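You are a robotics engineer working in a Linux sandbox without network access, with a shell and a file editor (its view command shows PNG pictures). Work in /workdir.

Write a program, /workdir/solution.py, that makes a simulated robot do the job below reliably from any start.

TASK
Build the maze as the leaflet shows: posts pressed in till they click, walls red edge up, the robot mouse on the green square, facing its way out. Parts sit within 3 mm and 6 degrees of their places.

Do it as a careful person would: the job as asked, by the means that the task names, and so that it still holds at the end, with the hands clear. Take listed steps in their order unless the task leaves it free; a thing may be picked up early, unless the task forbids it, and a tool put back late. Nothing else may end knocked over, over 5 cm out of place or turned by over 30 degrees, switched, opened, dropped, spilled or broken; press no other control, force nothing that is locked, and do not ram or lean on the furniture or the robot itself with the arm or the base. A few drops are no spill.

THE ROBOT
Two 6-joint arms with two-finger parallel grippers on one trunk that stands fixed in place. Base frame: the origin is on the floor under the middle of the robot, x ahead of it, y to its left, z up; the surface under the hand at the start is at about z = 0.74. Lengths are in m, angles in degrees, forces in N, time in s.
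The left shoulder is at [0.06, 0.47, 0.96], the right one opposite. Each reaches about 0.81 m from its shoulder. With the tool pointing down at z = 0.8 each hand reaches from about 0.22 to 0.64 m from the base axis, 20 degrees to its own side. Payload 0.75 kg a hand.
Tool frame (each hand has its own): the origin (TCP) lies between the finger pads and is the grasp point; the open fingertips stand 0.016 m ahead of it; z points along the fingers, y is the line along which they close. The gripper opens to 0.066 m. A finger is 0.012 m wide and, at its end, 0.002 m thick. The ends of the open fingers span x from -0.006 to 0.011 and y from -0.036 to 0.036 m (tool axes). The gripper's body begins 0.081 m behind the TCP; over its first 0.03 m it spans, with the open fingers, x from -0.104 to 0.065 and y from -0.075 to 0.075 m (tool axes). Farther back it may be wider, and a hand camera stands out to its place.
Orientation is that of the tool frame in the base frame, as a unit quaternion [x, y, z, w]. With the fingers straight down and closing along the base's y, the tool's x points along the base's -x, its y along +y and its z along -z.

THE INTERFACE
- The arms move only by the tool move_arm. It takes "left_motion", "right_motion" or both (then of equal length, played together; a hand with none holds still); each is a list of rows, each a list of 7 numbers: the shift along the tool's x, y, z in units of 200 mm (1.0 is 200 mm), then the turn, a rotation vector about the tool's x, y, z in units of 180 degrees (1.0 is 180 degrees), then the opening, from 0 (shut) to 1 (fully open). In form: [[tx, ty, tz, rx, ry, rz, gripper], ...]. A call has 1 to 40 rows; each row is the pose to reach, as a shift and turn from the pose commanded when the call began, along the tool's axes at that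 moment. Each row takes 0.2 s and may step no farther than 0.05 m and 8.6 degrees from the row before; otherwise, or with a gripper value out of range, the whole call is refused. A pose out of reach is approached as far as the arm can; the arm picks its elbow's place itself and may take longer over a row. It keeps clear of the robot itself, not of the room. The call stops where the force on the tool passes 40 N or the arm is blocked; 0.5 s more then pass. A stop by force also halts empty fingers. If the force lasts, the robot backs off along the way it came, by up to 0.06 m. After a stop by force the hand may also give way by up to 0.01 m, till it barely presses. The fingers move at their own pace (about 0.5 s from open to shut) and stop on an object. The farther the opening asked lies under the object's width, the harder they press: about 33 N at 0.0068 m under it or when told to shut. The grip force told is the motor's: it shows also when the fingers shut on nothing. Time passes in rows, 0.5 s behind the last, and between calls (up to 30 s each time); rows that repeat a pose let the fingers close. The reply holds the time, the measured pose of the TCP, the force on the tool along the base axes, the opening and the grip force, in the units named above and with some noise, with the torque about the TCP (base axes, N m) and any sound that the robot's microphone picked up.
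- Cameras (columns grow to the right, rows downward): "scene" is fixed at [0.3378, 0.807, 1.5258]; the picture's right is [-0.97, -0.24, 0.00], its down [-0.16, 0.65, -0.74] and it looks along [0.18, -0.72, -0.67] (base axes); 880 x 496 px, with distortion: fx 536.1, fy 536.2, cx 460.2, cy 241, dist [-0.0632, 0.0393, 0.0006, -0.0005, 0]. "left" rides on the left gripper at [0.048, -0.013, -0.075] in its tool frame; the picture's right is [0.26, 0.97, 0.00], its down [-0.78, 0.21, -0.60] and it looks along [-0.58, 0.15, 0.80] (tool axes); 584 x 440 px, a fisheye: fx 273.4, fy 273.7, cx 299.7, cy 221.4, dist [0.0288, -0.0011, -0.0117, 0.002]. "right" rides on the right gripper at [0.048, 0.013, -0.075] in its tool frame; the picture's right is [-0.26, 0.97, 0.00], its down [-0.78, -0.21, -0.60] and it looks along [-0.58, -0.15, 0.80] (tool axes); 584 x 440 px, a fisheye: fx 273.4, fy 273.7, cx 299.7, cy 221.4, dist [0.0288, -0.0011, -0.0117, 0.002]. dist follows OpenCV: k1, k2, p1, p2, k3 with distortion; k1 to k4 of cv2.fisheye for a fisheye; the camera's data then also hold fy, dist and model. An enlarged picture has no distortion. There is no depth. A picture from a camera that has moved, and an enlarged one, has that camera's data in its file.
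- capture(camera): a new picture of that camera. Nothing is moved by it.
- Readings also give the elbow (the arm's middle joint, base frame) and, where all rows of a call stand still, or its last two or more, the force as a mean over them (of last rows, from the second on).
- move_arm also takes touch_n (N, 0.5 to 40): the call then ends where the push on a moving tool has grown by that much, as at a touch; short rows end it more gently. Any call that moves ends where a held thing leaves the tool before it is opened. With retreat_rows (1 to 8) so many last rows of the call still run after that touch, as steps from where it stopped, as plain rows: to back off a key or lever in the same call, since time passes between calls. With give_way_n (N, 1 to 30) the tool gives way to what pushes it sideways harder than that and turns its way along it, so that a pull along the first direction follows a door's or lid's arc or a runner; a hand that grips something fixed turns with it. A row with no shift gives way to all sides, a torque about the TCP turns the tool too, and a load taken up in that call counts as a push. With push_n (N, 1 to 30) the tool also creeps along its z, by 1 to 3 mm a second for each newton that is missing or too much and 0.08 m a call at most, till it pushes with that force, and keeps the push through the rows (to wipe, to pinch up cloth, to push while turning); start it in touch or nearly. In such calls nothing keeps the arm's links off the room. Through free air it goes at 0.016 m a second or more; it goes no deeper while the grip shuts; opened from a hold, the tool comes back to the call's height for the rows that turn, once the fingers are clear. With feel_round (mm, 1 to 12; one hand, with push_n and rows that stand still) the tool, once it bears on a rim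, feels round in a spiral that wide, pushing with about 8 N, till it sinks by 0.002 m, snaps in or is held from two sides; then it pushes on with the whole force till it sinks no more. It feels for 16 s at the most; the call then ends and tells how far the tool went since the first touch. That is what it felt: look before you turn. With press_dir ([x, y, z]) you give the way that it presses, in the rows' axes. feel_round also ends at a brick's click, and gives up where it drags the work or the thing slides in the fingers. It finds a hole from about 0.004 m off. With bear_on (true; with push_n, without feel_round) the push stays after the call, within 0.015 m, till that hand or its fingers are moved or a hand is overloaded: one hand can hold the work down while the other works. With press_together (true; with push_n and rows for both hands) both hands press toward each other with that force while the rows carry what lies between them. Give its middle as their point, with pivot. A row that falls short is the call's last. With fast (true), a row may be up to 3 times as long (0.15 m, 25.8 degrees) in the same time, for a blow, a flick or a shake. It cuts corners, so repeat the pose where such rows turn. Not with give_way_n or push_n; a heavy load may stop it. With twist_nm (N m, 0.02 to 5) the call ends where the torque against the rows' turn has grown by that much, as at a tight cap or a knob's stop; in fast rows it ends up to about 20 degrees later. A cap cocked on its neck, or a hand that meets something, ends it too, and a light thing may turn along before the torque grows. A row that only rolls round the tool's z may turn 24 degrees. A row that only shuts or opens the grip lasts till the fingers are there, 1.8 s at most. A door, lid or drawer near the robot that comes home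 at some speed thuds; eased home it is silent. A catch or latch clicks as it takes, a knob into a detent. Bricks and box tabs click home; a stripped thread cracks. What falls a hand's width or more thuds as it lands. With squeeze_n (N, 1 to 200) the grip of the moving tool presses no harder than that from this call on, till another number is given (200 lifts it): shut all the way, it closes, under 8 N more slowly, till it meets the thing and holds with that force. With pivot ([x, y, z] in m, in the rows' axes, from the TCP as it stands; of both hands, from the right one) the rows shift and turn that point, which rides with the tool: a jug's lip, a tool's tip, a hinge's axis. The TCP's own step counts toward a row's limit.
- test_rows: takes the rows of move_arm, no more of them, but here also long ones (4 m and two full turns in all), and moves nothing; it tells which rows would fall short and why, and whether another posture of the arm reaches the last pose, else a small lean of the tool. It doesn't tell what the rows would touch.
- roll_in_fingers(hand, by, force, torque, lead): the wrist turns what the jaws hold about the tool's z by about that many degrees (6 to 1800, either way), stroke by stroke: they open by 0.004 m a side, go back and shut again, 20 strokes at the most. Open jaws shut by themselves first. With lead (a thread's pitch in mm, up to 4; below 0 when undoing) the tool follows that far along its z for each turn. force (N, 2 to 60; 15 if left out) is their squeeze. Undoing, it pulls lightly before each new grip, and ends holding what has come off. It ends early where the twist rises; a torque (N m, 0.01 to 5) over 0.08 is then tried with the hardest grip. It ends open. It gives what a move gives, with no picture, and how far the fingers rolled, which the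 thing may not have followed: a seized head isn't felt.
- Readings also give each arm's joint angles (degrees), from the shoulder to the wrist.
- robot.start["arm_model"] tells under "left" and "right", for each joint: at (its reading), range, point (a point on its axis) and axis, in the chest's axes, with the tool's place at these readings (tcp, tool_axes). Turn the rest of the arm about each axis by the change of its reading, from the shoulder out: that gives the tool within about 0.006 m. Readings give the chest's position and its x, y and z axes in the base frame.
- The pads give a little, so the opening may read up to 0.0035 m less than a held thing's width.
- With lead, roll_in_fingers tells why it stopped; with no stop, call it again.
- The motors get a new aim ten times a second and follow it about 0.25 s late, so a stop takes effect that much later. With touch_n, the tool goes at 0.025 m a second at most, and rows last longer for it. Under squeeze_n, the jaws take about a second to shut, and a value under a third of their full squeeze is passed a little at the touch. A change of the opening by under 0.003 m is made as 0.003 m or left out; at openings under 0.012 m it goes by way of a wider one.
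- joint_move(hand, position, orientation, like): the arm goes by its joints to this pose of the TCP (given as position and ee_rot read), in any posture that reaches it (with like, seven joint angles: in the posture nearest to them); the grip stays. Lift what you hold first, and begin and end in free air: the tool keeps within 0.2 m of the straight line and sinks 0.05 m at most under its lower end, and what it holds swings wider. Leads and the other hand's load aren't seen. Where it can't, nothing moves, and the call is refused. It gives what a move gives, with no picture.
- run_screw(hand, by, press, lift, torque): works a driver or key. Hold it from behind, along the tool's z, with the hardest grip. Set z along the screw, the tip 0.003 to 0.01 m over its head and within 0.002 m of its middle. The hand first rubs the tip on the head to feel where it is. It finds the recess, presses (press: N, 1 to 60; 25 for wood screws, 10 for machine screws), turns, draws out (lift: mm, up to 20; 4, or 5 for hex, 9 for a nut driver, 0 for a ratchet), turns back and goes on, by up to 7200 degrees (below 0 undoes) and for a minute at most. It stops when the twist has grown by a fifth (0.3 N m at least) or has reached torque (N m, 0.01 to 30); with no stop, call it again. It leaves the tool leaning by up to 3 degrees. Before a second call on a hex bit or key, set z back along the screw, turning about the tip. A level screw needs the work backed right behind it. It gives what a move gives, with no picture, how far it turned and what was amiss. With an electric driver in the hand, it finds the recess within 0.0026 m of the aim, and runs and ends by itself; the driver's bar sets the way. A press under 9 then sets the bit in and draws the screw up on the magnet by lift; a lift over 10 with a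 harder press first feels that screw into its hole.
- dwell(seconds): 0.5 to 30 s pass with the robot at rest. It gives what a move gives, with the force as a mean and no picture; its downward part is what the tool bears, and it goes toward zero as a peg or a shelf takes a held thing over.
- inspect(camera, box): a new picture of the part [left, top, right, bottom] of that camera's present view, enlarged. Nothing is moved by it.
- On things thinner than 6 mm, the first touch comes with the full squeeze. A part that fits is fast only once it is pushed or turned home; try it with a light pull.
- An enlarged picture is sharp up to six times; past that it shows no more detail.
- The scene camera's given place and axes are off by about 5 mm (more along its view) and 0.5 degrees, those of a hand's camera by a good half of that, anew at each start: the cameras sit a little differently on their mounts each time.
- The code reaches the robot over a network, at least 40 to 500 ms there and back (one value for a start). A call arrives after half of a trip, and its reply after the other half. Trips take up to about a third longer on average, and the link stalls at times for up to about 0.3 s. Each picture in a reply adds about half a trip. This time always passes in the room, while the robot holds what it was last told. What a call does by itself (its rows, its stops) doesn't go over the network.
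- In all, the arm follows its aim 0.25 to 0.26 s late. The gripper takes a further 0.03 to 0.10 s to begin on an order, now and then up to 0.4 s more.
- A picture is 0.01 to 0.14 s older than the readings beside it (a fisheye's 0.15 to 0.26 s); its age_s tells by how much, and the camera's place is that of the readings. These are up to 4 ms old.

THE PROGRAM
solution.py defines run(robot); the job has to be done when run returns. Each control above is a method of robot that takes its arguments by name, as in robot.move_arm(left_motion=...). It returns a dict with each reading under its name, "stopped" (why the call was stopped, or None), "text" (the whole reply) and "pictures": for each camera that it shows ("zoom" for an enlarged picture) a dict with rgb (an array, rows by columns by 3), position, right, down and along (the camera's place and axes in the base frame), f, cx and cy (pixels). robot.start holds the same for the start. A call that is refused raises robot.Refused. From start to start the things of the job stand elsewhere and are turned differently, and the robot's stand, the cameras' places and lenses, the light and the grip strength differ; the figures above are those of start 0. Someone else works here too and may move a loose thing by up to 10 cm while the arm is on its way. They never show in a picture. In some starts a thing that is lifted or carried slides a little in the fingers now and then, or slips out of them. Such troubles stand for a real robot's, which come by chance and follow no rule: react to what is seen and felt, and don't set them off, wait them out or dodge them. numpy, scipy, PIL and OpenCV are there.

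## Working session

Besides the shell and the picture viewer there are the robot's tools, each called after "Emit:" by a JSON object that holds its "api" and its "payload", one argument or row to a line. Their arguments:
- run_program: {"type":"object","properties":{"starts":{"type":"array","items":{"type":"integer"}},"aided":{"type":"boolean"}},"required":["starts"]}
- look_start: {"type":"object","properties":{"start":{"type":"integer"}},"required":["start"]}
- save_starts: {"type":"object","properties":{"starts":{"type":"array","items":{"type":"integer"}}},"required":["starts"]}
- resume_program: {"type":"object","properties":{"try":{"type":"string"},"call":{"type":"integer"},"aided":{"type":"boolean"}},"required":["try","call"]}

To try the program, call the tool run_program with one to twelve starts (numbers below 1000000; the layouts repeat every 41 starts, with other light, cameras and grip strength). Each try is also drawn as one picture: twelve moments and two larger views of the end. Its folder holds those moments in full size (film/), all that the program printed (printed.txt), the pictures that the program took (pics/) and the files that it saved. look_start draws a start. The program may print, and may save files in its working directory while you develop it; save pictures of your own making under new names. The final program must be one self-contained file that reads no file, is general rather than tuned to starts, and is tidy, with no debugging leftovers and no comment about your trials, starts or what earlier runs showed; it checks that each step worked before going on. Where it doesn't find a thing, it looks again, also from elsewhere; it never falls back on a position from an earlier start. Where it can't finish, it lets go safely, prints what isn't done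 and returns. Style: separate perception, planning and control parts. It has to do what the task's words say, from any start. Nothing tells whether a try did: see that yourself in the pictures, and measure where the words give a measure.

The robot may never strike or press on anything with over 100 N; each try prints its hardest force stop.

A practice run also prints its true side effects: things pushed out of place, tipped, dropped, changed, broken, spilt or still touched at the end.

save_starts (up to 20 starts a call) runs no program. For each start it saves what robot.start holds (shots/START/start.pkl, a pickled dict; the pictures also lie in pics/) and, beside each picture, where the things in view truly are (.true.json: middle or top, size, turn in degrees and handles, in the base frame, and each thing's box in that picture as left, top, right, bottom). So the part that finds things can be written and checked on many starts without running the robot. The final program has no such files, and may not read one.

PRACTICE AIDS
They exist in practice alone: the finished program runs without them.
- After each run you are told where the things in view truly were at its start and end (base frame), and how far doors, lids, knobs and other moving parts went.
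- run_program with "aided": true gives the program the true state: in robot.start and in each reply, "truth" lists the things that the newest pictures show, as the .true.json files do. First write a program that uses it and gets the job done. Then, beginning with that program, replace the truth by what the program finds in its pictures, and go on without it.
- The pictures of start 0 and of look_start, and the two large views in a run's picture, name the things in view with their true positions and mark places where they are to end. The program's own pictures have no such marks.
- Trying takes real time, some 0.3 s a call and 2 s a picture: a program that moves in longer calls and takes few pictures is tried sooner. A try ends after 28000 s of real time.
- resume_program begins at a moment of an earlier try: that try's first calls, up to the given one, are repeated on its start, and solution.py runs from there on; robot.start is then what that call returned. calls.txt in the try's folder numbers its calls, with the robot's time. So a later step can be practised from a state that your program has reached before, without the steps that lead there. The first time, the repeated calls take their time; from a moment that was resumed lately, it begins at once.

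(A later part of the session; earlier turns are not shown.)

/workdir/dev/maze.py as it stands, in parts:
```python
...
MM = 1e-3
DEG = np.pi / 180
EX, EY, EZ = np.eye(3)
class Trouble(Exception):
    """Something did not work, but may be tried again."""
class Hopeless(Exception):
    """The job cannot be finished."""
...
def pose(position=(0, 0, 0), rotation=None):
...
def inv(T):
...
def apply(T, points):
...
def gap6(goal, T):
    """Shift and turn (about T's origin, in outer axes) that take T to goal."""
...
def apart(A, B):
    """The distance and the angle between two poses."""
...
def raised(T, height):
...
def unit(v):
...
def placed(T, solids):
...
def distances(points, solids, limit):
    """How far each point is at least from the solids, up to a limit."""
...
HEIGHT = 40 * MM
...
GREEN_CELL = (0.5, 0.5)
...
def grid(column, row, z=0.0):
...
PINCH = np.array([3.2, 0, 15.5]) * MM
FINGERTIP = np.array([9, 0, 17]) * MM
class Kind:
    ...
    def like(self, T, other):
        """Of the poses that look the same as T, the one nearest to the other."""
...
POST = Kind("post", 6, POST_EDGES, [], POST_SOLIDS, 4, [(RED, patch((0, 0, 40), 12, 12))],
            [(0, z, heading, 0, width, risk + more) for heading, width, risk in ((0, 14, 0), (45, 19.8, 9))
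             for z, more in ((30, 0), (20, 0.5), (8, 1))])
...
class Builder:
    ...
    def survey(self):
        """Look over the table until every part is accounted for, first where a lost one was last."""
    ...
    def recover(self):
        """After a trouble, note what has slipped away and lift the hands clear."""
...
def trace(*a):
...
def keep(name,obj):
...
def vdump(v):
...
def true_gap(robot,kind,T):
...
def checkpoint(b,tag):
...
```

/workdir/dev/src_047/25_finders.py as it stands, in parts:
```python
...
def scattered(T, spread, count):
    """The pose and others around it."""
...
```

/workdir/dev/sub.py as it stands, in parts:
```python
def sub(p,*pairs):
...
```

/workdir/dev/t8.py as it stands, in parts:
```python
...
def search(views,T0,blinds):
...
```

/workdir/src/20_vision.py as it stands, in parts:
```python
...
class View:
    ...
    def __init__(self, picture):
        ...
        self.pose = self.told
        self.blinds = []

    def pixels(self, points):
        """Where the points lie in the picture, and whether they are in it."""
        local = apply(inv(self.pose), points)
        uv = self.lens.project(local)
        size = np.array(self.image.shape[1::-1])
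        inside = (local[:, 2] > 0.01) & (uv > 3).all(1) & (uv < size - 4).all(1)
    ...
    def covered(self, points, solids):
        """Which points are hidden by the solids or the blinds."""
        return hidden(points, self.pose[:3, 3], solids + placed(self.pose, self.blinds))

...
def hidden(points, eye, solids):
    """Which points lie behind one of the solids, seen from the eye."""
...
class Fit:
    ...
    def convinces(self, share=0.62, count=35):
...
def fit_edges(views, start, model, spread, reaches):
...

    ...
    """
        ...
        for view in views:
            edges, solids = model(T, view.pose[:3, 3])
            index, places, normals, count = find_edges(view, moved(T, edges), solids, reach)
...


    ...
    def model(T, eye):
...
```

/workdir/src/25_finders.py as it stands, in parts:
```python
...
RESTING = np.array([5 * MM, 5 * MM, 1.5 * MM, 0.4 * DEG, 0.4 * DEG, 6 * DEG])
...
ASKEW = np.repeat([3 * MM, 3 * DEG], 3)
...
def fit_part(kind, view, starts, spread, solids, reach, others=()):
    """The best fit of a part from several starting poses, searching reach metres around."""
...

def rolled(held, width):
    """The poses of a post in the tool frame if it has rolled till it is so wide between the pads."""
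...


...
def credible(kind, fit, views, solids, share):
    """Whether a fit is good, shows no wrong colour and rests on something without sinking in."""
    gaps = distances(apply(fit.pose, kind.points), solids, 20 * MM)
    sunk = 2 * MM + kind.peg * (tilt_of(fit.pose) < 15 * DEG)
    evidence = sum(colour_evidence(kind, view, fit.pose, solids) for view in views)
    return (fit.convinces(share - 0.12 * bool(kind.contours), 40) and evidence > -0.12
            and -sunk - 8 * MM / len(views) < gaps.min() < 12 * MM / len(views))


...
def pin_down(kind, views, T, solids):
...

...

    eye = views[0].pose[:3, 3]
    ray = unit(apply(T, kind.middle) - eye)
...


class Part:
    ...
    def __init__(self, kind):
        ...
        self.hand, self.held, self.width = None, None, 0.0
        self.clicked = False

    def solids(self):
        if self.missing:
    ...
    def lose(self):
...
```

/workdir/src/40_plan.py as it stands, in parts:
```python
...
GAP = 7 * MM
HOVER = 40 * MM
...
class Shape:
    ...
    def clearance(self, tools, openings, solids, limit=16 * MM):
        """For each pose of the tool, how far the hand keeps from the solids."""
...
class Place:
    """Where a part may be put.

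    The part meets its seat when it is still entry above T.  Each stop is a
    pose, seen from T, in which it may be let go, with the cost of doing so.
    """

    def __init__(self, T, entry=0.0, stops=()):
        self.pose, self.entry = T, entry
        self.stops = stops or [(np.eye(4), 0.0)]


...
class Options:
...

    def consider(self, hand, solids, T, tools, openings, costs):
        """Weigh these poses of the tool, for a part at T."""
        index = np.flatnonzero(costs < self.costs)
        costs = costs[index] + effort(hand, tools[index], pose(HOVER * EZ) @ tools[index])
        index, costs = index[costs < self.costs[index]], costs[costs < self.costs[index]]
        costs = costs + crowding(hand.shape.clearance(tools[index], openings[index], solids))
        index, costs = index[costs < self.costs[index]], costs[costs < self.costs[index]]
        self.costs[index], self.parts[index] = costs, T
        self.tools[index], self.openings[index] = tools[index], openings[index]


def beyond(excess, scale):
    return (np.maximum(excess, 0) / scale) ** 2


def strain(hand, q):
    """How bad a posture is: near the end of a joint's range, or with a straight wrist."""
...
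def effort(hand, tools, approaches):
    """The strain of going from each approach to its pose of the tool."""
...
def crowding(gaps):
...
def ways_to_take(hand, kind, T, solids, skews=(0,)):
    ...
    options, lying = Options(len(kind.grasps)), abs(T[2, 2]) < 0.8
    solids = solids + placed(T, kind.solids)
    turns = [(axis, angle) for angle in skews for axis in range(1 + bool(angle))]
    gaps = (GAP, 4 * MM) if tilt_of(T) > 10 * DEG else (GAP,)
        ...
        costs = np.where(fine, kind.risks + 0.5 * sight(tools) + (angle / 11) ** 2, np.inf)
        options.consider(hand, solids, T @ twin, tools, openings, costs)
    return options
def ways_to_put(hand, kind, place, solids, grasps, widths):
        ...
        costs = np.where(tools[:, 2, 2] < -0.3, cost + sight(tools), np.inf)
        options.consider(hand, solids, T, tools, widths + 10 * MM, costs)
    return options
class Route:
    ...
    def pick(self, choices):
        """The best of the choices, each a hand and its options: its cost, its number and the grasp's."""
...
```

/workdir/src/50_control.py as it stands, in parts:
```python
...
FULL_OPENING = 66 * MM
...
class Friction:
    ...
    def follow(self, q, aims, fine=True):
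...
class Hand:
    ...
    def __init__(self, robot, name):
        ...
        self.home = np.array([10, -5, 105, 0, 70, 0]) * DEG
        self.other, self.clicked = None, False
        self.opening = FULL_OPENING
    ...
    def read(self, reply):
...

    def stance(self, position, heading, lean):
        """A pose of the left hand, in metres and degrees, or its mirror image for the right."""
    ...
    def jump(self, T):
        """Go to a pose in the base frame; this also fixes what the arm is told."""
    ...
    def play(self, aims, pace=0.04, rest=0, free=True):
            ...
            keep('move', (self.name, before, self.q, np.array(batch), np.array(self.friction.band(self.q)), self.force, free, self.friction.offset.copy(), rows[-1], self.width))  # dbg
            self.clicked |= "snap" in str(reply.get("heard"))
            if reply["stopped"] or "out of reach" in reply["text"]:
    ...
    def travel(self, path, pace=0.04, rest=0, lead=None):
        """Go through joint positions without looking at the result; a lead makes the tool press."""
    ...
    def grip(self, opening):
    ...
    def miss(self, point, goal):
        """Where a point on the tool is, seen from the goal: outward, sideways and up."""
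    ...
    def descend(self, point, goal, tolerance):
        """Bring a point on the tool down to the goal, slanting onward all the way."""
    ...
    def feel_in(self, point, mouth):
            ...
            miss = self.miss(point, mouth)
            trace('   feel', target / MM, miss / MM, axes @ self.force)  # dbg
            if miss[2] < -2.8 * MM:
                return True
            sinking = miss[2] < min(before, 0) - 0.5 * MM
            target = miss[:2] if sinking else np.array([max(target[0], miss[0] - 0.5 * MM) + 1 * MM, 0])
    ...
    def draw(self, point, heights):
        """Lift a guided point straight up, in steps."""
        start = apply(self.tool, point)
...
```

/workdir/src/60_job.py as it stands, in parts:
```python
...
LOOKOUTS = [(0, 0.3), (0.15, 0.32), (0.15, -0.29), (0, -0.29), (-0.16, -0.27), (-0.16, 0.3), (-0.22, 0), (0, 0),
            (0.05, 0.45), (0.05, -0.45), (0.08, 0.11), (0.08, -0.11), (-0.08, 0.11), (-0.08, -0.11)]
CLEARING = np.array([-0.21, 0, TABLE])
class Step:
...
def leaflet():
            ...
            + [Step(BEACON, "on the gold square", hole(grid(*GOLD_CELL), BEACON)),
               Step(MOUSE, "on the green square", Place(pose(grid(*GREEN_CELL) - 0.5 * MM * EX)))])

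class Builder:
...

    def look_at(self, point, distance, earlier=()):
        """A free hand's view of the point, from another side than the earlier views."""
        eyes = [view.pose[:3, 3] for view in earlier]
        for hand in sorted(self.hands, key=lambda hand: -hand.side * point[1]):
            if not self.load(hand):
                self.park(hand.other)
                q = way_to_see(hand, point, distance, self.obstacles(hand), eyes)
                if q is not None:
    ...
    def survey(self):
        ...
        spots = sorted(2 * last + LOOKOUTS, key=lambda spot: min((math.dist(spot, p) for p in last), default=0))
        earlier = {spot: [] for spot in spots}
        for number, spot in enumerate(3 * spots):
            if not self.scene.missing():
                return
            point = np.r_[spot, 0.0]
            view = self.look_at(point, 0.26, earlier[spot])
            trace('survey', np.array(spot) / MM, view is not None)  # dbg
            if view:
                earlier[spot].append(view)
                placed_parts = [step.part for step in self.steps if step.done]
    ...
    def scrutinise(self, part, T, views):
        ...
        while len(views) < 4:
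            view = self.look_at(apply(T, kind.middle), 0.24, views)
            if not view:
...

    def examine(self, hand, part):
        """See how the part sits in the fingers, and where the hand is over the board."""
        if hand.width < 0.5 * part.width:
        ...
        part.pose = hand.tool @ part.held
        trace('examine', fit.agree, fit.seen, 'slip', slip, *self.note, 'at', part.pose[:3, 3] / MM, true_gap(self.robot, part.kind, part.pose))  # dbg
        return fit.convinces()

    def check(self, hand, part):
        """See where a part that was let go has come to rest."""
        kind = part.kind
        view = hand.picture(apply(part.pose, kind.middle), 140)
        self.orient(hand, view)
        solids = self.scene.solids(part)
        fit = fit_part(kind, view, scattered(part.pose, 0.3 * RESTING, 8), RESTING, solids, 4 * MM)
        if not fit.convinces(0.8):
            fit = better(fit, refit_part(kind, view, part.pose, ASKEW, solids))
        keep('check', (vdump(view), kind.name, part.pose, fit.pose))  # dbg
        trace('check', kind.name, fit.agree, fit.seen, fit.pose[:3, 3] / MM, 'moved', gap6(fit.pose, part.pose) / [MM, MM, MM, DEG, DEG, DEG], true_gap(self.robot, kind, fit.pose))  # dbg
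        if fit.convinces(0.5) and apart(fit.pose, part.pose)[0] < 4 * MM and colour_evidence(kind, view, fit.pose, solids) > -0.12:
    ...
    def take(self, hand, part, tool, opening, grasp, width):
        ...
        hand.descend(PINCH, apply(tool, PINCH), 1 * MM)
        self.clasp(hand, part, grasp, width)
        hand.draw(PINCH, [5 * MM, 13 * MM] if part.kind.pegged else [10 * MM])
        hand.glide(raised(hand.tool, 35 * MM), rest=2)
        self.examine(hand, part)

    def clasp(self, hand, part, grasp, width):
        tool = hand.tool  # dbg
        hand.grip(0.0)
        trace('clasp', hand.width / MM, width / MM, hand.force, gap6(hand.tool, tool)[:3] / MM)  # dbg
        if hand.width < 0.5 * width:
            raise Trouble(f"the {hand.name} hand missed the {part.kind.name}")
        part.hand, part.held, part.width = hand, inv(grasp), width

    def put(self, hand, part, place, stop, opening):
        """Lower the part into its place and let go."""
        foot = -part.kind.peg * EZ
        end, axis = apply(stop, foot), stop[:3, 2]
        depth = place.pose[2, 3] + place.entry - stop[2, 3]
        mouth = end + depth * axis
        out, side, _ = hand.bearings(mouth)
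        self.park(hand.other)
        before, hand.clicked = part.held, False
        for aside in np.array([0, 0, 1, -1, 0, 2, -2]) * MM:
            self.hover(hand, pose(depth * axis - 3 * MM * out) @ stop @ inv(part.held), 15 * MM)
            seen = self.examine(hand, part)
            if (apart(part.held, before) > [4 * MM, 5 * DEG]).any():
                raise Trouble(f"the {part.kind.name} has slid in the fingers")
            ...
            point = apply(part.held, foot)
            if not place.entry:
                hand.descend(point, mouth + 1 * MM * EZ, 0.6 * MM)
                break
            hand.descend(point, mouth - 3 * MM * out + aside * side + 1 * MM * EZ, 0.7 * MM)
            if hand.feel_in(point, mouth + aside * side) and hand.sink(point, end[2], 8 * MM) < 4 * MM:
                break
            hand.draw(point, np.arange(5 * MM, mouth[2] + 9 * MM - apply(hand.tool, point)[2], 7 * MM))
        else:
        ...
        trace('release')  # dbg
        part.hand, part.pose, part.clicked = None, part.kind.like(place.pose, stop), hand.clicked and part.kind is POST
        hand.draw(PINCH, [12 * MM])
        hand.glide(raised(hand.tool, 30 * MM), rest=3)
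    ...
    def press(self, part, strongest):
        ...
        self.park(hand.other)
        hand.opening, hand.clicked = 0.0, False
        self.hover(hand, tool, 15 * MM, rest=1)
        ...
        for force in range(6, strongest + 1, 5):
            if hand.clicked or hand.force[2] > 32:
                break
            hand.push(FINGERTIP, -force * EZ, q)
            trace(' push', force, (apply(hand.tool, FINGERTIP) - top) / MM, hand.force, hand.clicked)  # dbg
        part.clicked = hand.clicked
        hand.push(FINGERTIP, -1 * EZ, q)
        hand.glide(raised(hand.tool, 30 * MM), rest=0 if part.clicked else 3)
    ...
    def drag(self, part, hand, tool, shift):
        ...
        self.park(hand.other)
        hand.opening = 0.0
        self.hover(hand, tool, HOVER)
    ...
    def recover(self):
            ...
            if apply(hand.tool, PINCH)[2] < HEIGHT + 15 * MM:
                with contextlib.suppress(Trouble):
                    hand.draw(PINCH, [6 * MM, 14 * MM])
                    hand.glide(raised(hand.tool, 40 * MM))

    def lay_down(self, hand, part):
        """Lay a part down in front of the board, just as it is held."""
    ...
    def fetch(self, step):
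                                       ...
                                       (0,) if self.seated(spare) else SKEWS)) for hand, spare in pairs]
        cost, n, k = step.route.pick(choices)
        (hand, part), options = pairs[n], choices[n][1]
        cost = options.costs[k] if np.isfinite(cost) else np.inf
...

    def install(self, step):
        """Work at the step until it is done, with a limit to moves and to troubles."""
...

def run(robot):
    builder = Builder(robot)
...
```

```bash
cd /workdir; for f in runs/059_*/trace.txt runs/056_*/trace.txt runs/055_*/trace.txt; do echo $f; awk '/== PUT mouse goal/{p=1} p{print} /check mouse/{p=0}' $f | grep -v "way \|CHECK\|twist\|from" | tail -7 | cut -c1-210; done 2>/dev/null | head -120
```

```text
runs/059_start1/trace.txt
[804 p136]    down 0.00 [-0.06  1.38  0.11]
[805 p136]    fix [ 0.52  1.33 -0.4 ]
[806 p136]    fix [ 0.25  0.67 -1.11]
[807 p136]    fix [ 1.41 -0.12 -1.28]
[808 p136] release
[809 p136]    draw [-2.42 -0.69 11.48] [ 1.1  0.3 -4.6]
[811 p137] check mouse 173 222 [-89.36 134.14  -0.91] moved [ 1.14 -0.86 -0.91 -0.09  0.83  0.07] TRUE d [-0.4 -0.2  1.2] dyaw -0.1 tilt 0/0.8
runs/059_start11/trace.txt
runs/059_start13/trace.txt
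[695 p126] examine 139 202 slip [-0.35  0.13  0.12 -0.3  -0.48 -0.02] board 154 182 [ 0.28 -0.48 -0.08] at [-96.24 140.84  15.52] TRUE d [-1.1 -0.7  0.7] dyaw -0.1 tilt 1/0.6
[696 p126]    down 5.76 [-1.91 -0.12  5.66]
[697 p126]    down 1.38 [-0.46 -0.24  2.56]
[698 p126]    down 0.00 [ 0.28 -0.36  0.54]
[699 p126] release
[700 p126]    draw [-0.03 -0.16 10.15] [-0.9 -0.2 -5.8]
[702 p127] check mouse 125 212 [-90.6  133.62  -0.69] moved [-0.1  -1.38 -0.69  0.09  0.23 -0.54] TRUE d [-1.  -0.6  0.9] dyaw 0.5 tilt 0/0.3
runs/059_start2/trace.txt
runs/059_start4/trace.txt
[637 p120] examine 165 195 slip [ 0.08  0.05  0.07 -0.16  0.17  0.03] board 90 103 [ 0.37 -0.04  0.05] at [-98.68 141.14  14.59] TRUE d [ 0.1 -0.1  0.7] dyaw -0.1 tilt 1/0.3
[638 p120]    down 5.30 [-1.6  -0.07  4.98]
[639 p120]    down 1.15 [-0.68 -0.34  0.61]
[640 p120]    down 0.00 [ 0.76 -0.19  0.1 ]
[641 p120] release
[642 p120]    draw [ 0.81  0.59 11.6 ] [-2.2  1.5 -5. ]
[644 p121] check mouse 195 225 [-90.26 135.13  -1.08] moved [ 0.24  0.13 -1.08  0.22  0.46 -1.21] TRUE d [-0.4 -0.   1.3] dyaw 0.2 tilt 0/0.5
runs/059_start5/trace.txt
[921 p174] examine 135 209 slip [-0.06  0.32 -0.21 -0.64 -0.19 -0.07] board 93 101 [-0.42 -0.34 -0.25] at [-96.87 140.28  13.63] TRUE d [-0.6 -0.1  0.6] dyaw -0.3 tilt 1/0.9
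[922 p174]    down 4.82 [-2.37 -0.11  4.78]
[923 p174]    down 0.91 [-1.87 -0.23  1.96]
[924 p174]    down 0.00 [-0.97 -0.13 -0.04]
[925 p174] release
[926 p174]    draw [ 0.28 -0.85 10.34] [ 3.3 -1.7 -4.5]
[928 p175] check mouse 185 237 [-91.35 134.96  -1.32] moved [-0.85 -0.04 -1.32 -0.3   0.75 -0.76] TRUE d [-0.4 -0.   1.6] dyaw -0.2 tilt 0/0.8
runs/059_start7/trace.txt
[792 p133] examine 162 190 slip [-0.04  0.21 -0.05 -0.35 -0.08 -0.11] board 94 100 [ 0.02 -0.43  0.13] at [-95.99 140.8   15.23] TRUE d [-0.5 -0.7  1. ] dyaw -0.1 tilt 1/0.4
[793 p133]    down 5.61 [-2.52  0.51  5.5 ]
[794 p133]    down 1.31 [-0.96  0.24  0.72]
[795 p133]    down 0.00 [0.02 0.26 0.42]
[796 p133] release
[797 p133]    draw [-1.36 -0.13  9.36] [-0.1  0.9 -3.6]
[799 p134] check mouse 189 222 [-90.15 134.91  -1.09] moved [ 0.35 -0.09 -1.09  0.23  0.35 -0.32] TRUE d [-0.4  0.2  1.3] dyaw -0.7 tilt 0/0.4
runs/059_start9/trace.txt
[673 p126]    down 0.00 [ 1.53 -1.34  0.27]
[674 p126]    fix [ 2.03 -1.03  0.46]
[675 p126]    fix [ 2.47 -0.67  0.35]
[676 p126]    fix [ 2.63 -0.41  0.16]
[677 p126] release
[678 p126]    draw [-2.58  0.47 10.79] [ 0.  -0.5 -4.5]
[680 p127] check mouse 177 228 [-88.99 133.57  -1.09] moved [ 1.51 -1.43 -1.09  0.14  0.69 -0.41] TRUE d [-0.7 -0.5  1.4] dyaw -0.6 tilt 0/0.7
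runs/056_start16/trace.txt
runs/055_start14/trace.txt
```

```bash
cd /workdir; cp -r src dev/src_059; cat > dev/s2.py <<'E'
import glob,re,numpy as np
rows=[]
for f in sorted(glob.glob('runs/05[1-9]_*/trace.txt')):
    L=open(f).read().split('\n')
    for i,l in enumerate(L):
        if ' clasp ' in l:
            d=[]
            for m in L[i+1:i+5]:
                x=re.search(r'draw \[([^\]]*)\] \[([^\]]*)\]',m)
                if x: d.append((float(x[1].split()[2]),float(x[2].split()[2])))
                elif 'TEXT' not in m: break
            if d: rows.append((d[-1][0],d[-1][1],f[5:16],l[:40]))
rows.sort()
for r in rows[:12]: print(r)
rows.sort(key=lambda r:r[1]);print()
for r in rows[:10]: print(r)
E
python3 dev/s2.py; grep -h "heard" runs/05*/trace.txt | sed 's/.*heard/heard/' | cut -c1-40 | sort | uniq -c; cat src/00_head.py | sed -n 1,193p; cat dev/sub.py
```

```text
(0.08, -19.6, '059_start2/', '[657 p119] clasp 13.90 12.00 [-7.21  8.7')
(0.17, -18.4, '059_start2/', '[591 p116] clasp 15.30 12.00 [-5.03 -4.5')
(0.39, -15.1, '059_start11', '[750 p178] clasp 12.10 12.00 [-10.36  -7')
(0.83, -10.3, '059_start11', '[553 p106] clasp 13.00 12.00 [-8.46 -7.0')
(2.72, -6.1, '058_start16', '[765 p144] clasp 10.90 12.00 [-13.29  -1')
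(3.92, -3.8, '058_start3/', '[841 p171] clasp 38.70 40.00 [-5.79 -2.7')
(4.01, -1.2, '059_start13', '[619 p113] clasp 10.90 12.00 [-8.02 -2.2')
(4.11, -6.2, '058_start3/', '[767 p158] clasp 10.90 12.00 [-6.63 -5.4')
(4.16, -4.8, '058_start3/', '[515 p109] clasp 38.70 40.00 [-4.31 -3.2')
(4.19, -6.0, '059_start4/', '[558 p107] clasp 11.10 12.00 [-18.24  -1')
(4.35, -5.8, '059_start1/', '[672 p116] clasp 11.10 12.00 [-8.77  0.0')
(4.45, -4.9, '051_start8/', '[599 p107] clasp 11.00 12.00 [-16.08  -1')

(0.08, -19.6, '059_start2/', '[657 p119] clasp 13.90 12.00 [-7.21  8.7')
(0.17, -18.4, '059_start2/', '[591 p116] clasp 15.30 12.00 [-5.03 -4.5')
(0.39, -15.1, '059_start11', '[750 p178] clasp 12.10 12.00 [-10.36  -7')
(0.83, -10.3, '059_start11', '[553 p106] clasp 13.00 12.00 [-8.46 -7.0')
(8.48, -7.8, '058_start14', '[960 p174] clasp 11.20 12.00 [-2.46 -3.4')
(8.78, -7.4, '058_start16', '[683 p137] clasp 10.90 12.00 [-3.61 -4.0')
(5.62, -7.0, '059_start7/', '[765 p127] clasp 29.00 30.00 [-12.95   3')
(8.85, -6.8, '057_start8/', '[661 p124] clasp 11.00 12.00 [-5.12  3.3')
(9.94, -6.8, '051_start8/', '[673 p118] clasp 30.20 30.00 [-13.45   1')
(10.19, -6.8, '057_start8/', '[796 p143] clasp 22.60 24.00 [-10.04   1')
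      1 heard: pop']
    117 heard: snap']
      8 heard: thud']
"""Build the practice maze: posts, walls, goal beacon and robot mouse.

All poses are 4 x 4 matrices in the board frame: its origin lies in the middle
of the maze floor, x points from the green square's row to the gold square's
row, y towards the green square's side and z up.  Lengths are in metres.
"""
import contextlib
import functools
import itertools
import math

import cv2
import numpy as np
from scipy.spatial import ConvexHull
from scipy.spatial.transform import Rotation

MM = 1e-3
DEG = np.pi / 180
EX, EY, EZ = np.eye(3)


class Trouble(Exception):
    """Something did not work, but may be tried again."""


class Hopeless(Exception):
    """The job cannot be finished."""


# ----------------------------------------------------------------------------
# Geometry
# ----------------------------------------------------------------------------

def rot(vector):
    return cv2.Rodrigues(np.asarray(vector, float))[0]


def rotvec(matrix):
    return Rotation.from_matrix(matrix).as_rotvec()


def pose(position=(0, 0, 0), rotation=None):
    T = np.eye(4)
    T[:3, 3] = position
    if rotation is not None:
        T[:3, :3] = rotation
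    return T


def upright(position, yaw=0.0):
    return pose(position, rot(yaw * EZ))


def inv(T):
    return pose(-T[:3, :3].T @ T[:3, 3], T[:3, :3].T)


def apply(T, points):
    return np.asarray(points) @ T[:3, :3].T + T[:3, 3]


def exp6(x):
    return pose(x[:3], rot(x[3:]))


def log6(T):
    return np.r_[T[:3, 3], rotvec(T[:3, :3])]


def gap6(goal, T):
    """Shift and turn (about T's origin, in outer axes) that take T to goal."""
    return np.r_[goal[:3, 3] - T[:3, 3], rotvec(goal[:3, :3] @ T[:3, :3].T)]


def nudged(T, x):
    return pose(T[:3, 3] + x[:3], rot(x[3:]) @ T[:3, :3])


def scattered(T, spread, count):
    """The pose and others around it."""
    offsets = np.random.default_rng(0).normal(size=(count - 1, 6)) * spread
    return [T] + [nudged(T, offset) for offset in offsets]


def apart(A, B):
    """The distance and the angle between two poses."""
    return np.linalg.norm(gap6(A, B).reshape(2, 3), axis=1)


def raised(T, height):
    return pose(height * EZ) @ T


def unit(v):
    return v / (np.linalg.norm(v, axis=-1, keepdims=True) + 1e-12)


def yaw_of(T):
    return np.arctan2(T[1, 0], T[0, 0])


def tilt_of(T):
    return np.arccos(np.clip(T[2, 2], -1, 1))


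def wrap(angle, period=2 * np.pi):
    return (angle + period / 2) % period - period / 2


def orthonormal(columns):
    u, _, v = np.linalg.svd(np.array(columns, float).T)
    return u @ v


def facing(direction):
    """Axes whose z points along the direction."""
    side = unit(np.cross([0.8, 0.6, 0.01], direction))
    return np.array([side, np.cross(unit(direction), side), unit(direction)]).T


def turned_about(T, point, vector):
    return pose(point, rot(vector)) @ pose(-point) @ T


def tool_pose(position, heading, lean=0.0, roll=0.0):
    """Fingers down, then leaning towards the heading and rolled about it."""
    turn = rot(heading * EZ) @ rot(roll * EX) @ rot(-lean * EY)
    return pose(position, turn @ np.diag([-1.0, 1.0, -1.0]))


class Solid:
    """A convex body, as the hull of its corners."""

    def __init__(self, corners, planes=None):
        self.corners = np.array(corners, float)
        if planes is None:
            planes = np.unique(np.round(ConvexHull(self.corners).equations, 7), axis=0)
        self.planes = planes
        self.low, self.high = self.corners.min(0), self.corners.max(0)

    def at(self, T):
        return Solid(apply(T, self.corners), self.planes @ inv(T))

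    def heights(self, points):
        """How far each point lies outside each face's plane."""
        return points @ self.planes[:, :3].T + self.planes[:, 3]


def box(xs, ys, zs):
    """A solid from its spans in millimetres."""
    return Solid(np.array(list(itertools.product(xs, ys, zs))) * MM)


def placed(T, solids):
    return [solid.at(T) for solid in solids]


def turned(*profile):
    """An upright round solid from pairs of radius and height in millimetres."""
    angles = np.arange(0, 360, 15) * DEG
    return Solid(np.array([(r * np.cos(a), r * np.sin(a), z) for a in angles for r, z in profile]) * MM)


def bevelled(spans, bevel):
    """A box with its edges cut off."""
    inner = np.array(spans) + [bevel, -bevel]
    return Solid(np.vstack([box(*np.where(axis[:, None], spans, inner)).corners for axis in np.eye(3)]))


def slab(profile, ys):
    """Eight corners in the order of box, from four pairs of x and z and a span of y."""
    return np.array([(x, y, z) for pair in (profile[:2], profile[2:]) for y in ys for x, z in pair]) * MM


def skin(corners, counts):
    """Points all over a body with eight corners, given in the order of box."""
    shares = np.array([share for share in itertools.product(*(np.linspace(0, 1, n) for n in counts))
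                       if 0 in share or 1 in share])
    weights = [np.where(corner, shares, 1 - shares).prod(1) for corner in itertools.product((0, 1), repeat=3)]
    return np.transpose(weights) @ corners


def distances(points, solids, limit):
    """How far each point is at least from the solids, up to a limit."""
    result = np.full(len(points), limit)
    low, high = points.min(0, initial=9) - limit, points.max(0, initial=-9) + limit
    x, y, z = points.T.copy()
    for solid in solids:
        if (solid.low < high).all() and (solid.high > low).all():
            a, b = solid.low - limit, solid.high + limit
            near = np.flatnonzero((x > a[0]) & (x < b[0]) & (y > a[1]) & (y < b[1]) & (z > a[2]) & (z < b[2]))
            result[near] = np.minimum(result[near], solid.heights(points[near]).max(1))
    return result
def sub(p,*pairs):
    s=open(p).read()
    for a,b in pairs:
        if isinstance(a,tuple):
            i=s.index(a[0]);j=s.index(a[1],i) if a[1] else len(s);s=s[:i]+b+s[j:]
        else:
            assert s.count(a)==1,(p,a,s.count(a));s=s.replace(a,b)
    open(p,'w').write(s)
```

```bash
cd /workdir; cat > /tmp/ed.py <<'E'
exec(open('dev/sub.py').read())
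import re
# eye property
sub('src/20_vision.py',
('''        self.blinds = []

    def pixels''','''        self.blinds = []

    @property
    def eye(self):
        return self.pose[:3, 3]

    def pixels'''),
('hidden(points, self.pose[:3, 3], solids','hidden(points, self.eye, solids'),
('model(T, view.pose[:3, 3])','model(T, view.eye)'))
for f in('src/25_finders.py','src/60_job.py'):
    s=open(f).read();s=s.replace('view.pose[:3, 3]','view.eye').replace('views[0].pose[:3, 3]','views[0].eye');open(f,'w').write(s)
sub('src/25_finders.py',
('''    gaps = distances(apply(fit.pose, kind.points), solids, 20 * MM)
''','''    gaps = distances(apply(fit.pose, np.vstack([kind.middle, kind.points])), solids, 20 * MM)
'''),
('''    return (fit.convinces(share - 0.12 * bool(kind.contours), 40) and evidence > -0.12
''','''    return (fit.convinces(share - 0.12 * bool(kind.contours), 40) and evidence > -0.12 and gaps[0] > -1.5 * MM
'''),
('''        self.clicked = False

    def solids(self):''','''        self.clicked, self.misgrasps = False, []

    def solids(self):'''),
('''def rolled(held, width):''','''def held_in_both(kind, own, side, guesses, solids):
    """The fit of a part in a hand to that hand's own view and one from the side."""
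    starts = [T for guess in guesses for T in scattered(guess, 0.5 * ASKEW, 6)]
    fit = fit_part(kind, side, starts, ASKEW, solids, 7 * MM, [own])
    return fit_part(kind, side, scattered(fit.pose, 0.2 * ASKEW, 4), ASKEW, solids, 3 * MM, [own])


def rolled(held, width):'''))
sub('src/40_plan.py',
('''    The part meets its seat when it is still entry above T.  Each stop is a
    pose, seen from T, in which it may be let go, with the cost of doing so.
    """

    def __init__(self, T, entry=0.0, stops=()):
        self.pose, self.entry = T, entry
''','''    The part meets its seat when it is still entry above T.  Each stop is a
    pose, seen from T, in which it may be let go, with the cost of doing so.
    Where there is no seat, it has to be let go within the tolerance.
    """

    def __init__(self, T, entry=0.0, stops=(), tolerance=10 * MM):
        self.pose, self.entry, self.tolerance = T, entry, tolerance
'''),
('''    def consider(self, hand, solids, T, tools, openings, costs):
        """Weigh these poses of the tool, for a part at T."""
        index = np.flatnonzero(costs < self.costs)
        costs = costs[index] + effort(hand, tools[index], pose(HOVER * EZ) @ tools[index])
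        index, costs = index[costs < self.costs[index]], costs[costs < self.costs[index]]
        costs = costs + crowding(hand.shape.clearance(tools[index], openings[index], solids))
        index, costs = index[costs < self.costs[index]], costs[costs < self.costs[index]]
        self.costs[index], self.parts[index] = costs, T
''','''    def consider(self, hand, solids, own, T, tools, widths, openings, costs):
        """Weigh these poses of the tool, open and shut, for a part at T with its own solids."""
        def cheaper(index, costs):
            return index[costs < self.costs[index]], costs[costs < self.costs[index]]

        index, costs = cheaper(np.arange(len(costs)), costs)
        index, costs = cheaper(index, costs + effort(hand, tools[index], pose(HOVER * EZ) @ tools[index]))
        gaps = np.minimum(hand.shape.clearance(tools[index], openings[index], solids + own),
                          hand.shape.clearance(tools[index], widths[index], solids) + 1 * MM)
        index, costs = cheaper(index, costs + crowding(gaps))
        self.costs[index], self.parts[index] = costs, T
'''),
('''    solids = solids + placed(T, kind.solids)
    turns =''','''    own = placed(T, kind.solids)
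    turns ='''),
('options.consider(hand, solids, T @ twin, tools, openings, costs)','options.consider(hand, solids, own, T @ twin, tools, kind.widths, openings, costs)'),
('options.consider(hand, solids, T, tools, widths + 10 * MM, costs)','options.consider(hand, solids, [], T, tools, widths, widths + 10 * MM, costs)'),
('''        self.tools[index], self.openings[index] = tools[index], openings[index]
''','''        self.tools[index], self.openings[index] = tools[index], openings[index]

    def shun(self, pinches):
        """Make the grasps dearer that pinch near these points."""
        for pinch in pinches:
            away = np.linalg.norm(self.tools[:, :3] @ np.r_[PINCH, 1] - pinch, axis=1)
            self.costs += 6 * np.exp(-(away / (10 * MM)) ** 2)
'''))
sub('src/50_control.py',
('self.other, self.clicked = None, False','self.other, self.sounds = None, ""'),
('''self.clicked |= "snap" in str(reply.get("heard"))''','''self.sounds += str(reply.get("heard") or "")'''),
('''    def stance(self''','''    def heard(self, sound):
        """Whether the sound has come since this was last asked."""
        came, self.sounds = sound in self.sounds, self.sounds.replace(sound, "")
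        return came

    def stance(self'''),
('''        """Lift a guided point straight up, in steps."""''','''        """Lift a guided point straight up, in steps.  Returns how far it rose."""'''),
('''self.force)  # dbg

    def glide''','''self.force)  # dbg
        return self.miss(point, start)[2]

    def glide'''))
sub('src/60_job.py',
('''(0.05, 0.45), (0.05, -0.45), (0.08, 0.11), (0.08, -0.11), (-0.08, 0.11), (-0.08, -0.11)]''',
'''(0.05, 0.45), (0.05, -0.45), (0.08, 0.11), (0.08, -0.11), (-0.08, 0.11), (-0.08, -0.11),
            (-0.3, 0.11), (-0.3, -0.11), (-0.3, 0.32), (-0.3, -0.32), (-0.17, 0.46), (-0.17, -0.46)]'''),
('Place(pose(grid(*GREEN_CELL) - 0.5 * MM * EX)))])','Place(pose(grid(*GREEN_CELL) - 0.5 * MM * EX), tolerance=1 * MM))])'),
('''    def look_at(self, point, distance, earlier=()):
        """A free hand's view of the point, from another side than the earlier views."""
        eyes = [view.eye for view in earlier]
        for hand in sorted(self.hands, key=lambda hand: -hand.side * point[1]):
            if not self.load(hand):
                self.park(hand.other)
''','''    def look_at(self, point, distance, eyes=()):
        """A free hand's view of the point, from another side than from the eyes."""
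        for hand in sorted(self.hands, key=lambda hand: -hand.side * point[1]):
            if not self.load(hand):
                if not self.load(hand.other):
                    self.park(hand.other)
'''),
('''        earlier = {spot: [] for spot in spots}
''','''        eyes = {spot: [] for spot in spots}
'''),
('''            point = np.r_[spot, 0.0]
            view = self.look_at(point, 0.26, earlier[spot])''','''            for hand in filter(self.load, self.hands):
                self.park(hand)
            point = np.r_[spot, 0.0]
            view = self.look_at(point, 0.26, eyes[spot])'''),
('earlier[spot].append(view)','eyes[spot].append(view.eye)'),
('self.look_at(apply(T, kind.middle), 0.24, views)','self.look_at(apply(T, kind.middle), 0.24, [view.eye for view in views])'),
('''    def examine(self, hand, part):
        """See how the part sits in the fingers, and where the hand is over the board."""''',
'''    def examine(self, hand, part, twice=False):
        """See how the part sits in the fingers, and where the hand is over the board.

        The hand's own camera judges depth badly, so the other one may look too.
        """'''),
('''*self.note, 'at', part.pose[:3, 3] / MM, true_gap(self.robot, part.kind, part.pose))  # dbg
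        return fit.convinces()
''','''*self.note, 'at', part.pose[:3, 3] / MM, true_gap(self.robot, part.kind, part.pose))  # dbg
        middle = apply(part.pose, part.kind.middle)
        side = self.look_at(middle, 0.2, [view.eye, middle + EZ]) if twice else None
        if side:
            side.blinds += hand.shape.solids(inv(side.pose) @ hand.tool, hand.width)
            both = held_in_both(part.kind, view, side, [part.pose, hand.tool @ guesses[0]], self.scene.solids(part))
            keep('both', (vdump(view), vdump(side), part.kind.name, part.pose, hand.tool @ guesses[0], both.pose, [s.corners for s in self.scene.solids(part)]))  # dbg
            trace('both', both.agree, both.seen, 'moved', gap6(both.pose, part.pose) / [MM, MM, MM, DEG, DEG, DEG], *self.note, 'from', unit(side.eye - middle), true_gap(self.robot, part.kind, both.pose))  # dbg
            self.park(hand.other)
            if both.convinces(0.55):
                part.pose, part.held = both.pose, inv(hand.tool) @ both.pose
                return True
        return fit.convinces()
'''),
('''        self.clasp(hand, part, grasp, width)
        hand.draw(PINCH, [5 * MM, 13 * MM] if part.kind.pegged else [10 * MM])
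''','''        self.clasp(hand, part, grasp, width)
        rise = hand.draw(PINCH, [5 * MM, 13 * MM] if part.kind.pegged else [10 * MM])
        if rise < 2 * MM and hand.draw(PINCH, [14 * MM]) < 2 * MM:
            self.abandon(hand, part)
            raise Trouble(f"the {part.kind.name} does not come up")
'''),
(('''    def clasp(self''','''    def put(self'''),'''    def clasp(self, hand, part, grasp, width):
        """Shut the fingers, and feel by their opening that they hold the part and nothing else."""
        opening, widest = hand.opening, 19.8 * MM if part.kind is POST else width
        tool = hand.tool  # dbg
        hand.grip(0.0)
        trace('clasp', hand.width / MM, width / MM, hand.force, gap6(hand.tool, tool)[:3] / MM)  # dbg
        if not 0.5 * width < hand.width < widest + 0.7 * MM:
            part.misgrasps.append(apply(hand.tool, PINCH))
            hand.grip(opening)
            raise Trouble(f"the {hand.name} hand has no good hold of the {part.kind.name}")
        part.hand, part.held, part.width = hand, inv(grasp), width

    def abandon(self, hand, part):
        """Let go of a part that is stuck."""
        part.misgrasps.append(apply(hand.tool, PINCH))
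        hand.travel([hand.q])
        hand.grip(min(hand.width + 2 * GAP, FULL_OPENING))
        part.lose()

'''),
('''        before, hand.clicked = part.held, False
        for aside in np.array([0, 0, 1, -1, 0, 2, -2]) * MM:
''','''        before, unseen = part.held, 0
        for attempt, aside in enumerate(np.array([0, 0, 1, -1, 0, 2, -2]) * MM):
'''),
('''            seen = self.examine(hand, part)
''','''            seen = self.examine(hand, part, twice=not part.kind.pegged or unseen > 0)
            unseen += not seen
            if unseen > 3:
                self.lay_down(hand, part)
                raise Trouble(f"what the {hand.name} hand holds does not look like a {part.kind.name}")
'''),
('''            if not place.entry:
                hand.descend(point, mouth + 1 * MM * EZ, 0.6 * MM)
                break
            hand.descend(point, mouth - 3 * MM * out + aside * side + 1 * MM * EZ, 0.7 * MM)
            if hand.feel_in(point, mouth + aside * side) and hand.sink(point, end[2], 8 * MM) < 4 * MM:
                break
''','''            if place.entry:
                hand.descend(point, mouth - 3 * MM * out + aside * side + 1 * MM * EZ, 0.7 * MM)
                if hand.feel_in(point, mouth + aside * side) and hand.sink(point, end[2], 8 * MM) < 4 * MM:
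                    break
            else:
                hand.descend(point, mouth + 1 * MM * EZ, 0.6 * MM)
                if np.linalg.norm(hand.miss(point, mouth)[:2]) < place.tolerance * (1 + 0.15 * attempt):
                    break
'''),
('''        part.hand, part.pose, part.clicked = None, part.kind.like(place.pose, stop), hand.clicked and part.kind is POST
''','''        part.hand, part.pose = None, part.kind.like(place.pose, stop)
        part.clicked = hand.heard("snap") and part.kind is POST
'''),
('hand.opening, hand.clicked = 0.0, False','hand.opening = 0.0'),
('''            if hand.clicked or hand.force[2] > 32:
                break
            hand.push(FINGERTIP, -force * EZ, q)
            trace(' push', force, (apply(hand.tool, FINGERTIP) - top) / MM, hand.force, hand.clicked)  # dbg
        part.clicked = hand.clicked
''','''            if "snap" in hand.sounds or hand.force[2] > 32:
                break
            hand.push(FINGERTIP, -force * EZ, q)
            trace(' push', force, (apply(hand.tool, FINGERTIP) - top) / MM, hand.force, hand.sounds)  # dbg
        part.clicked = "snap" in hand.sounds
'''),
('''part.clicked = hand.heard("snap") and''','''part.clicked = "snap" in hand.sounds and'''),
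('''                with contextlib.suppress(Trouble):
                    hand.draw(PINCH, [6 * MM, 14 * MM])
                    hand.glide(raised(hand.tool, 40 * MM))
''','''                with contextlib.suppress(Trouble):
                    if hand.draw(PINCH, [6 * MM, 14 * MM]) < 2 * MM and self.load(hand):
                        self.abandon(hand, part)
                    hand.glide(raised(hand.tool, 40 * MM))
'''),
('''        cost, n, k = step.route.pick(choices)
''','''        for (_, spare), (_, options) in zip(pairs, choices):
            options.shun(spare.misgrasps)
        cost, n, k = step.route.pick(choices)
'''),
(('''    def install(self, step):''','''def run(robot):'''),'''    def reopen(self, step):
        step.done, step.part.clicked, step.tries = False, False, 0

    def listen(self):
        """A post that was heard popping out has to be seen to again."""
        for hand in self.hands:
            posts = [step for step in self.steps if step.kind is POST and step.done]
            if "pop" in hand.sounds and posts:
                step = min(posts, key=lambda step: apart(step.place.pose, hand.tool)[0])
                step.part.lose()
                self.reopen(step)
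            hand.sounds = ""

    def review(self):
        """Look over what is built, and reopen the steps whose parts are not in place."""
        self.let_go()
        unseen = [step for step in self.steps if step.done]
        while unseen:
            step = unseen[0]
            view = self.look_at(step.place.pose[:3, 3] + HEIGHT * EZ, 0.2)
            if not view:
                raise Hopeless(f"no hand gets a view of the {step.name}")
            for other in list(unseen):
                part, solids = other.part, self.scene.solids(other.part)
                fit = fit_part(part.kind, view, scattered(part.pose, 0.2 * RESTING, 4), RESTING, solids, 3 * MM)
                trace('review', other.name, fit.agree, fit.seen, gap6(fit.pose, other.kind.like(other.place.pose, fit.pose)) / [MM, MM, MM, DEG, DEG, DEG])  # dbg
                if credible(part.kind, fit, [view], solids, 0.62) and other.met(fit.pose, 0.9 * MM):
                    unseen.remove(other)
            if step in unseen:
                unseen.remove(step)
                if not (self.scrutinise(step.part, step.part.pose, [view]) and step.met(step.part.pose, 0.9 * MM)):
                    self.reopen(step)

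    def build(self):
        """Work at the first open step, and review the maze at the end and whenever troubles pile up."""
        reviewed = False
        for _ in range(400):
            step = next((step for step in self.steps if not step.done), None)
            if not step and reviewed:
                return
            try:
                if step and (reviewed or step.troubles % 5 < 4):
                    reviewed = False
                    self.advance(step)
                    if step.done: checkpoint(self, 'built')  # dbg
                else:
                    self.review()
                    reviewed = True
            except Trouble as trouble:
                pass


'''))
E
echo
```

```text
(no output)
```

```bash
cd /workdir; python3 - <<'E'
s=open('/tmp/ed.py').read()
i=s.index("    def build(self):");j=s.index("'''))",i)
s=s[:i]+'''    def build(self):
        """Take the open steps in order; review the maze at the end and whenever a step goes badly."""
        for _ in range(10):
            all(self.install(step) for step in self.steps if not step.done)
            if self.attempt("review", self.review) and all(step.done for step in self.steps):
                return


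'''+s[j:]
s=s.replace('''    def reopen(self, step):
        step.done, step.part.clicked, step.tries = False, False, 0

    def listen(self):
        """A post that was heard popping out has to be seen to again."""
        for hand in self.hands:
            posts = [step for step in self.steps if step.kind is POST and step.done]
            if "pop" in hand.sounds and posts:
                step = min(posts, key=lambda step: apart(step.place.pose, hand.tool)[0])
                step.part.lose()
                self.reopen(step)
            hand.sounds = ""
''','''    def attempt(self, name, action, *arguments):
        """Do something, and recover if it ends in a trouble.  Returns whether it went smoothly."""
        try:
            action(*arguments)
            return True
        except Trouble as trouble:
            trace('TROUBLE', trouble)  # dbg
            print(f"{name}: {trouble}")
            self.recover()
            checkpoint(self, 'recovered')  # dbg
            return False

    def popped(self):
        """Whether a post was heard popping out; the step of the nearest one is then reopened."""
        posts = [step for step in self.steps if step.kind is POST and step.done]
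        pullers = [hand for hand in self.hands if posts and "pop" in hand.sounds]
        for hand in pullers:
            step = min(posts, key=lambda step: apart(step.place.pose, hand.tool)[0])
            step.part.lose()
            step.reopen()
        return bool(pullers)

    def install(self, step):
        """Work at the step, with a limit to moves and to troubles.  Returns whether the next may follow."""
        troubles = 0
        for _ in range(30):
            for hand in self.hands:
                hand.sounds = ""
            troubles += not self.attempt(step.name, self.advance, step)
            if self.popped() or troubles > 5:
                break
            if step.done:
                checkpoint(self, 'built')  # dbg
                return True
        return False
''').replace("self.reopen(step)","step.reopen()")
s=s.replace('''        self.let_go()
        unseen = [step''','''        self.let_go()
        self.survey()
        unseen = [step''')
i=s.index("('''    def stance(self'''");j=s.index("('''        \"\"\"Lift a guided")
s=s[:i]+s[j:]
s+='''
sub('src/60_job.py',("""        self.tries, self.drags = 0, 0
""","""        self.tries, self.drags = 0, 0

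    def reopen(self):
        self.done, self.part.clicked, self.tries = False, False, 0
"""))
sub('src/50_control.py',("""                self.jump(raised(self.told, 15 * MM))
""","""                self.aim = self.q.copy()
                with contextlib.suppress(self.robot.Refused):
                    self.jump(raised(self.told, 15 * MM))
"""))
'''
open('/tmp/ed.py','w').write(s)
E
python3 /tmp/ed.py && python3 dev/build.py dev && python3 -m pyflakes dev/maze.py 2>/dev/null | head; sed -n '/def attempt/,$p' src/60_job.py | head -90; cat dev/build.py
```

```text
    def attempt(self, name, action, *arguments):
        """Do something, and recover if it ends in a trouble.  Returns whether it went smoothly."""
        try:
            action(*arguments)
            return True
        except Trouble as trouble:
            trace('TROUBLE', trouble)  # dbg
            print(f"{name}: {trouble}")
            self.recover()
            checkpoint(self, 'recovered')  # dbg
            return False

    def popped(self):
        """Whether a post was heard popping out; the step of the nearest one is then reopened."""
        posts = [step for step in self.steps if step.kind is POST and step.done]
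        pullers = [hand for hand in self.hands if posts and "pop" in hand.sounds]
        for hand in pullers:
            step = min(posts, key=lambda step: apart(step.place.pose, hand.tool)[0])
            step.part.lose()
            step.reopen()
        return bool(pullers)

    def install(self, step):
        """Work at the step, with a limit to moves and to troubles.  Returns whether the next may follow."""
        troubles = 0
        for _ in range(30):
            for hand in self.hands:
                hand.sounds = ""
            troubles += not self.attempt(step.name, self.advance, step)
            if self.popped() or troubles > 5:
                break
            if step.done:
                checkpoint(self, 'built')  # dbg
                return True
        return False

    def review(self):
        """Look over what is built, and reopen the steps whose parts are not in place."""
        self.let_go()
        self.survey()
        unseen = [step for step in self.steps if step.done]
        while unseen:
            step = unseen[0]
            view = self.look_at(step.place.pose[:3, 3] + HEIGHT * EZ, 0.2)
            if not view:
                raise Hopeless(f"no hand gets a view of the {step.name}")
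            for other in list(unseen):
                part, solids = other.part, self.scene.solids(other.part)
                fit = fit_part(part.kind, view, scattered(part.pose, 0.2 * RESTING, 4), RESTING, solids, 3 * MM)
                trace('review', other.name, fit.agree, fit.seen, gap6(fit.pose, other.kind.like(other.place.pose, fit.pose)) / [MM, MM, MM, DEG, DEG, DEG])  # dbg
                if credible(part.kind, fit, [view], solids, 0.62) and other.met(fit.pose, 0.9 * MM):
                    unseen.remove(other)
            if step in unseen:
                unseen.remove(step)
                if not (self.scrutinise(step.part, step.part.pose, [view]) and step.met(step.part.pose, 0.9 * MM)):
                    step.reopen()

    def build(self):
        """Take the open steps in order; review the maze at the end and whenever a step goes badly."""
        for _ in range(10):
            all(self.install(step) for step in self.steps if not step.done)
            if self.attempt("review", self.review) and all(step.done for step in self.steps):
                return


def run(robot):
    builder = Builder(robot)
    try:
        builder.prepare()
        checkpoint(builder, 'prepared')  # dbg
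        builder.build()
    except (Trouble, Hopeless, robot.Refused) as reason:
        print(f"Giving up: {reason}")
    try:
        builder.let_go()
    except (Trouble, robot.Refused) as reason:
        print(f"The hands could not be cleared: {reason}")
    undone = [step.name for step in builder.steps if not step.done]
    print("Not done: " + ", ".join(undone) if undone else "The maze is built.")
import sys,glob,re
# build.py final | dev | testfile
src=''.join(open(f).read() for f in sorted(glob.glob('/workdir/src/[0-9]*.py')))
mode=sys.argv[1]
open('/workdir/dev/maze.py','w').write(src+'\n'+open('/workdir/dev/hooks.py').read())
if mode=='final':
    src=''.join(l for l in src.splitlines(True) if not l.rstrip().endswith('# dbg'))
else:
    src+='\n'+open('/workdir/dev/hooks.py').read()
    if mode!='dev': src+='\n'+open(mode).read()
    src+='\n_run=run\ndef run(robot):\n    _run(Log(robot))\n'
open('/workdir/solution.py','w').write(src)
```

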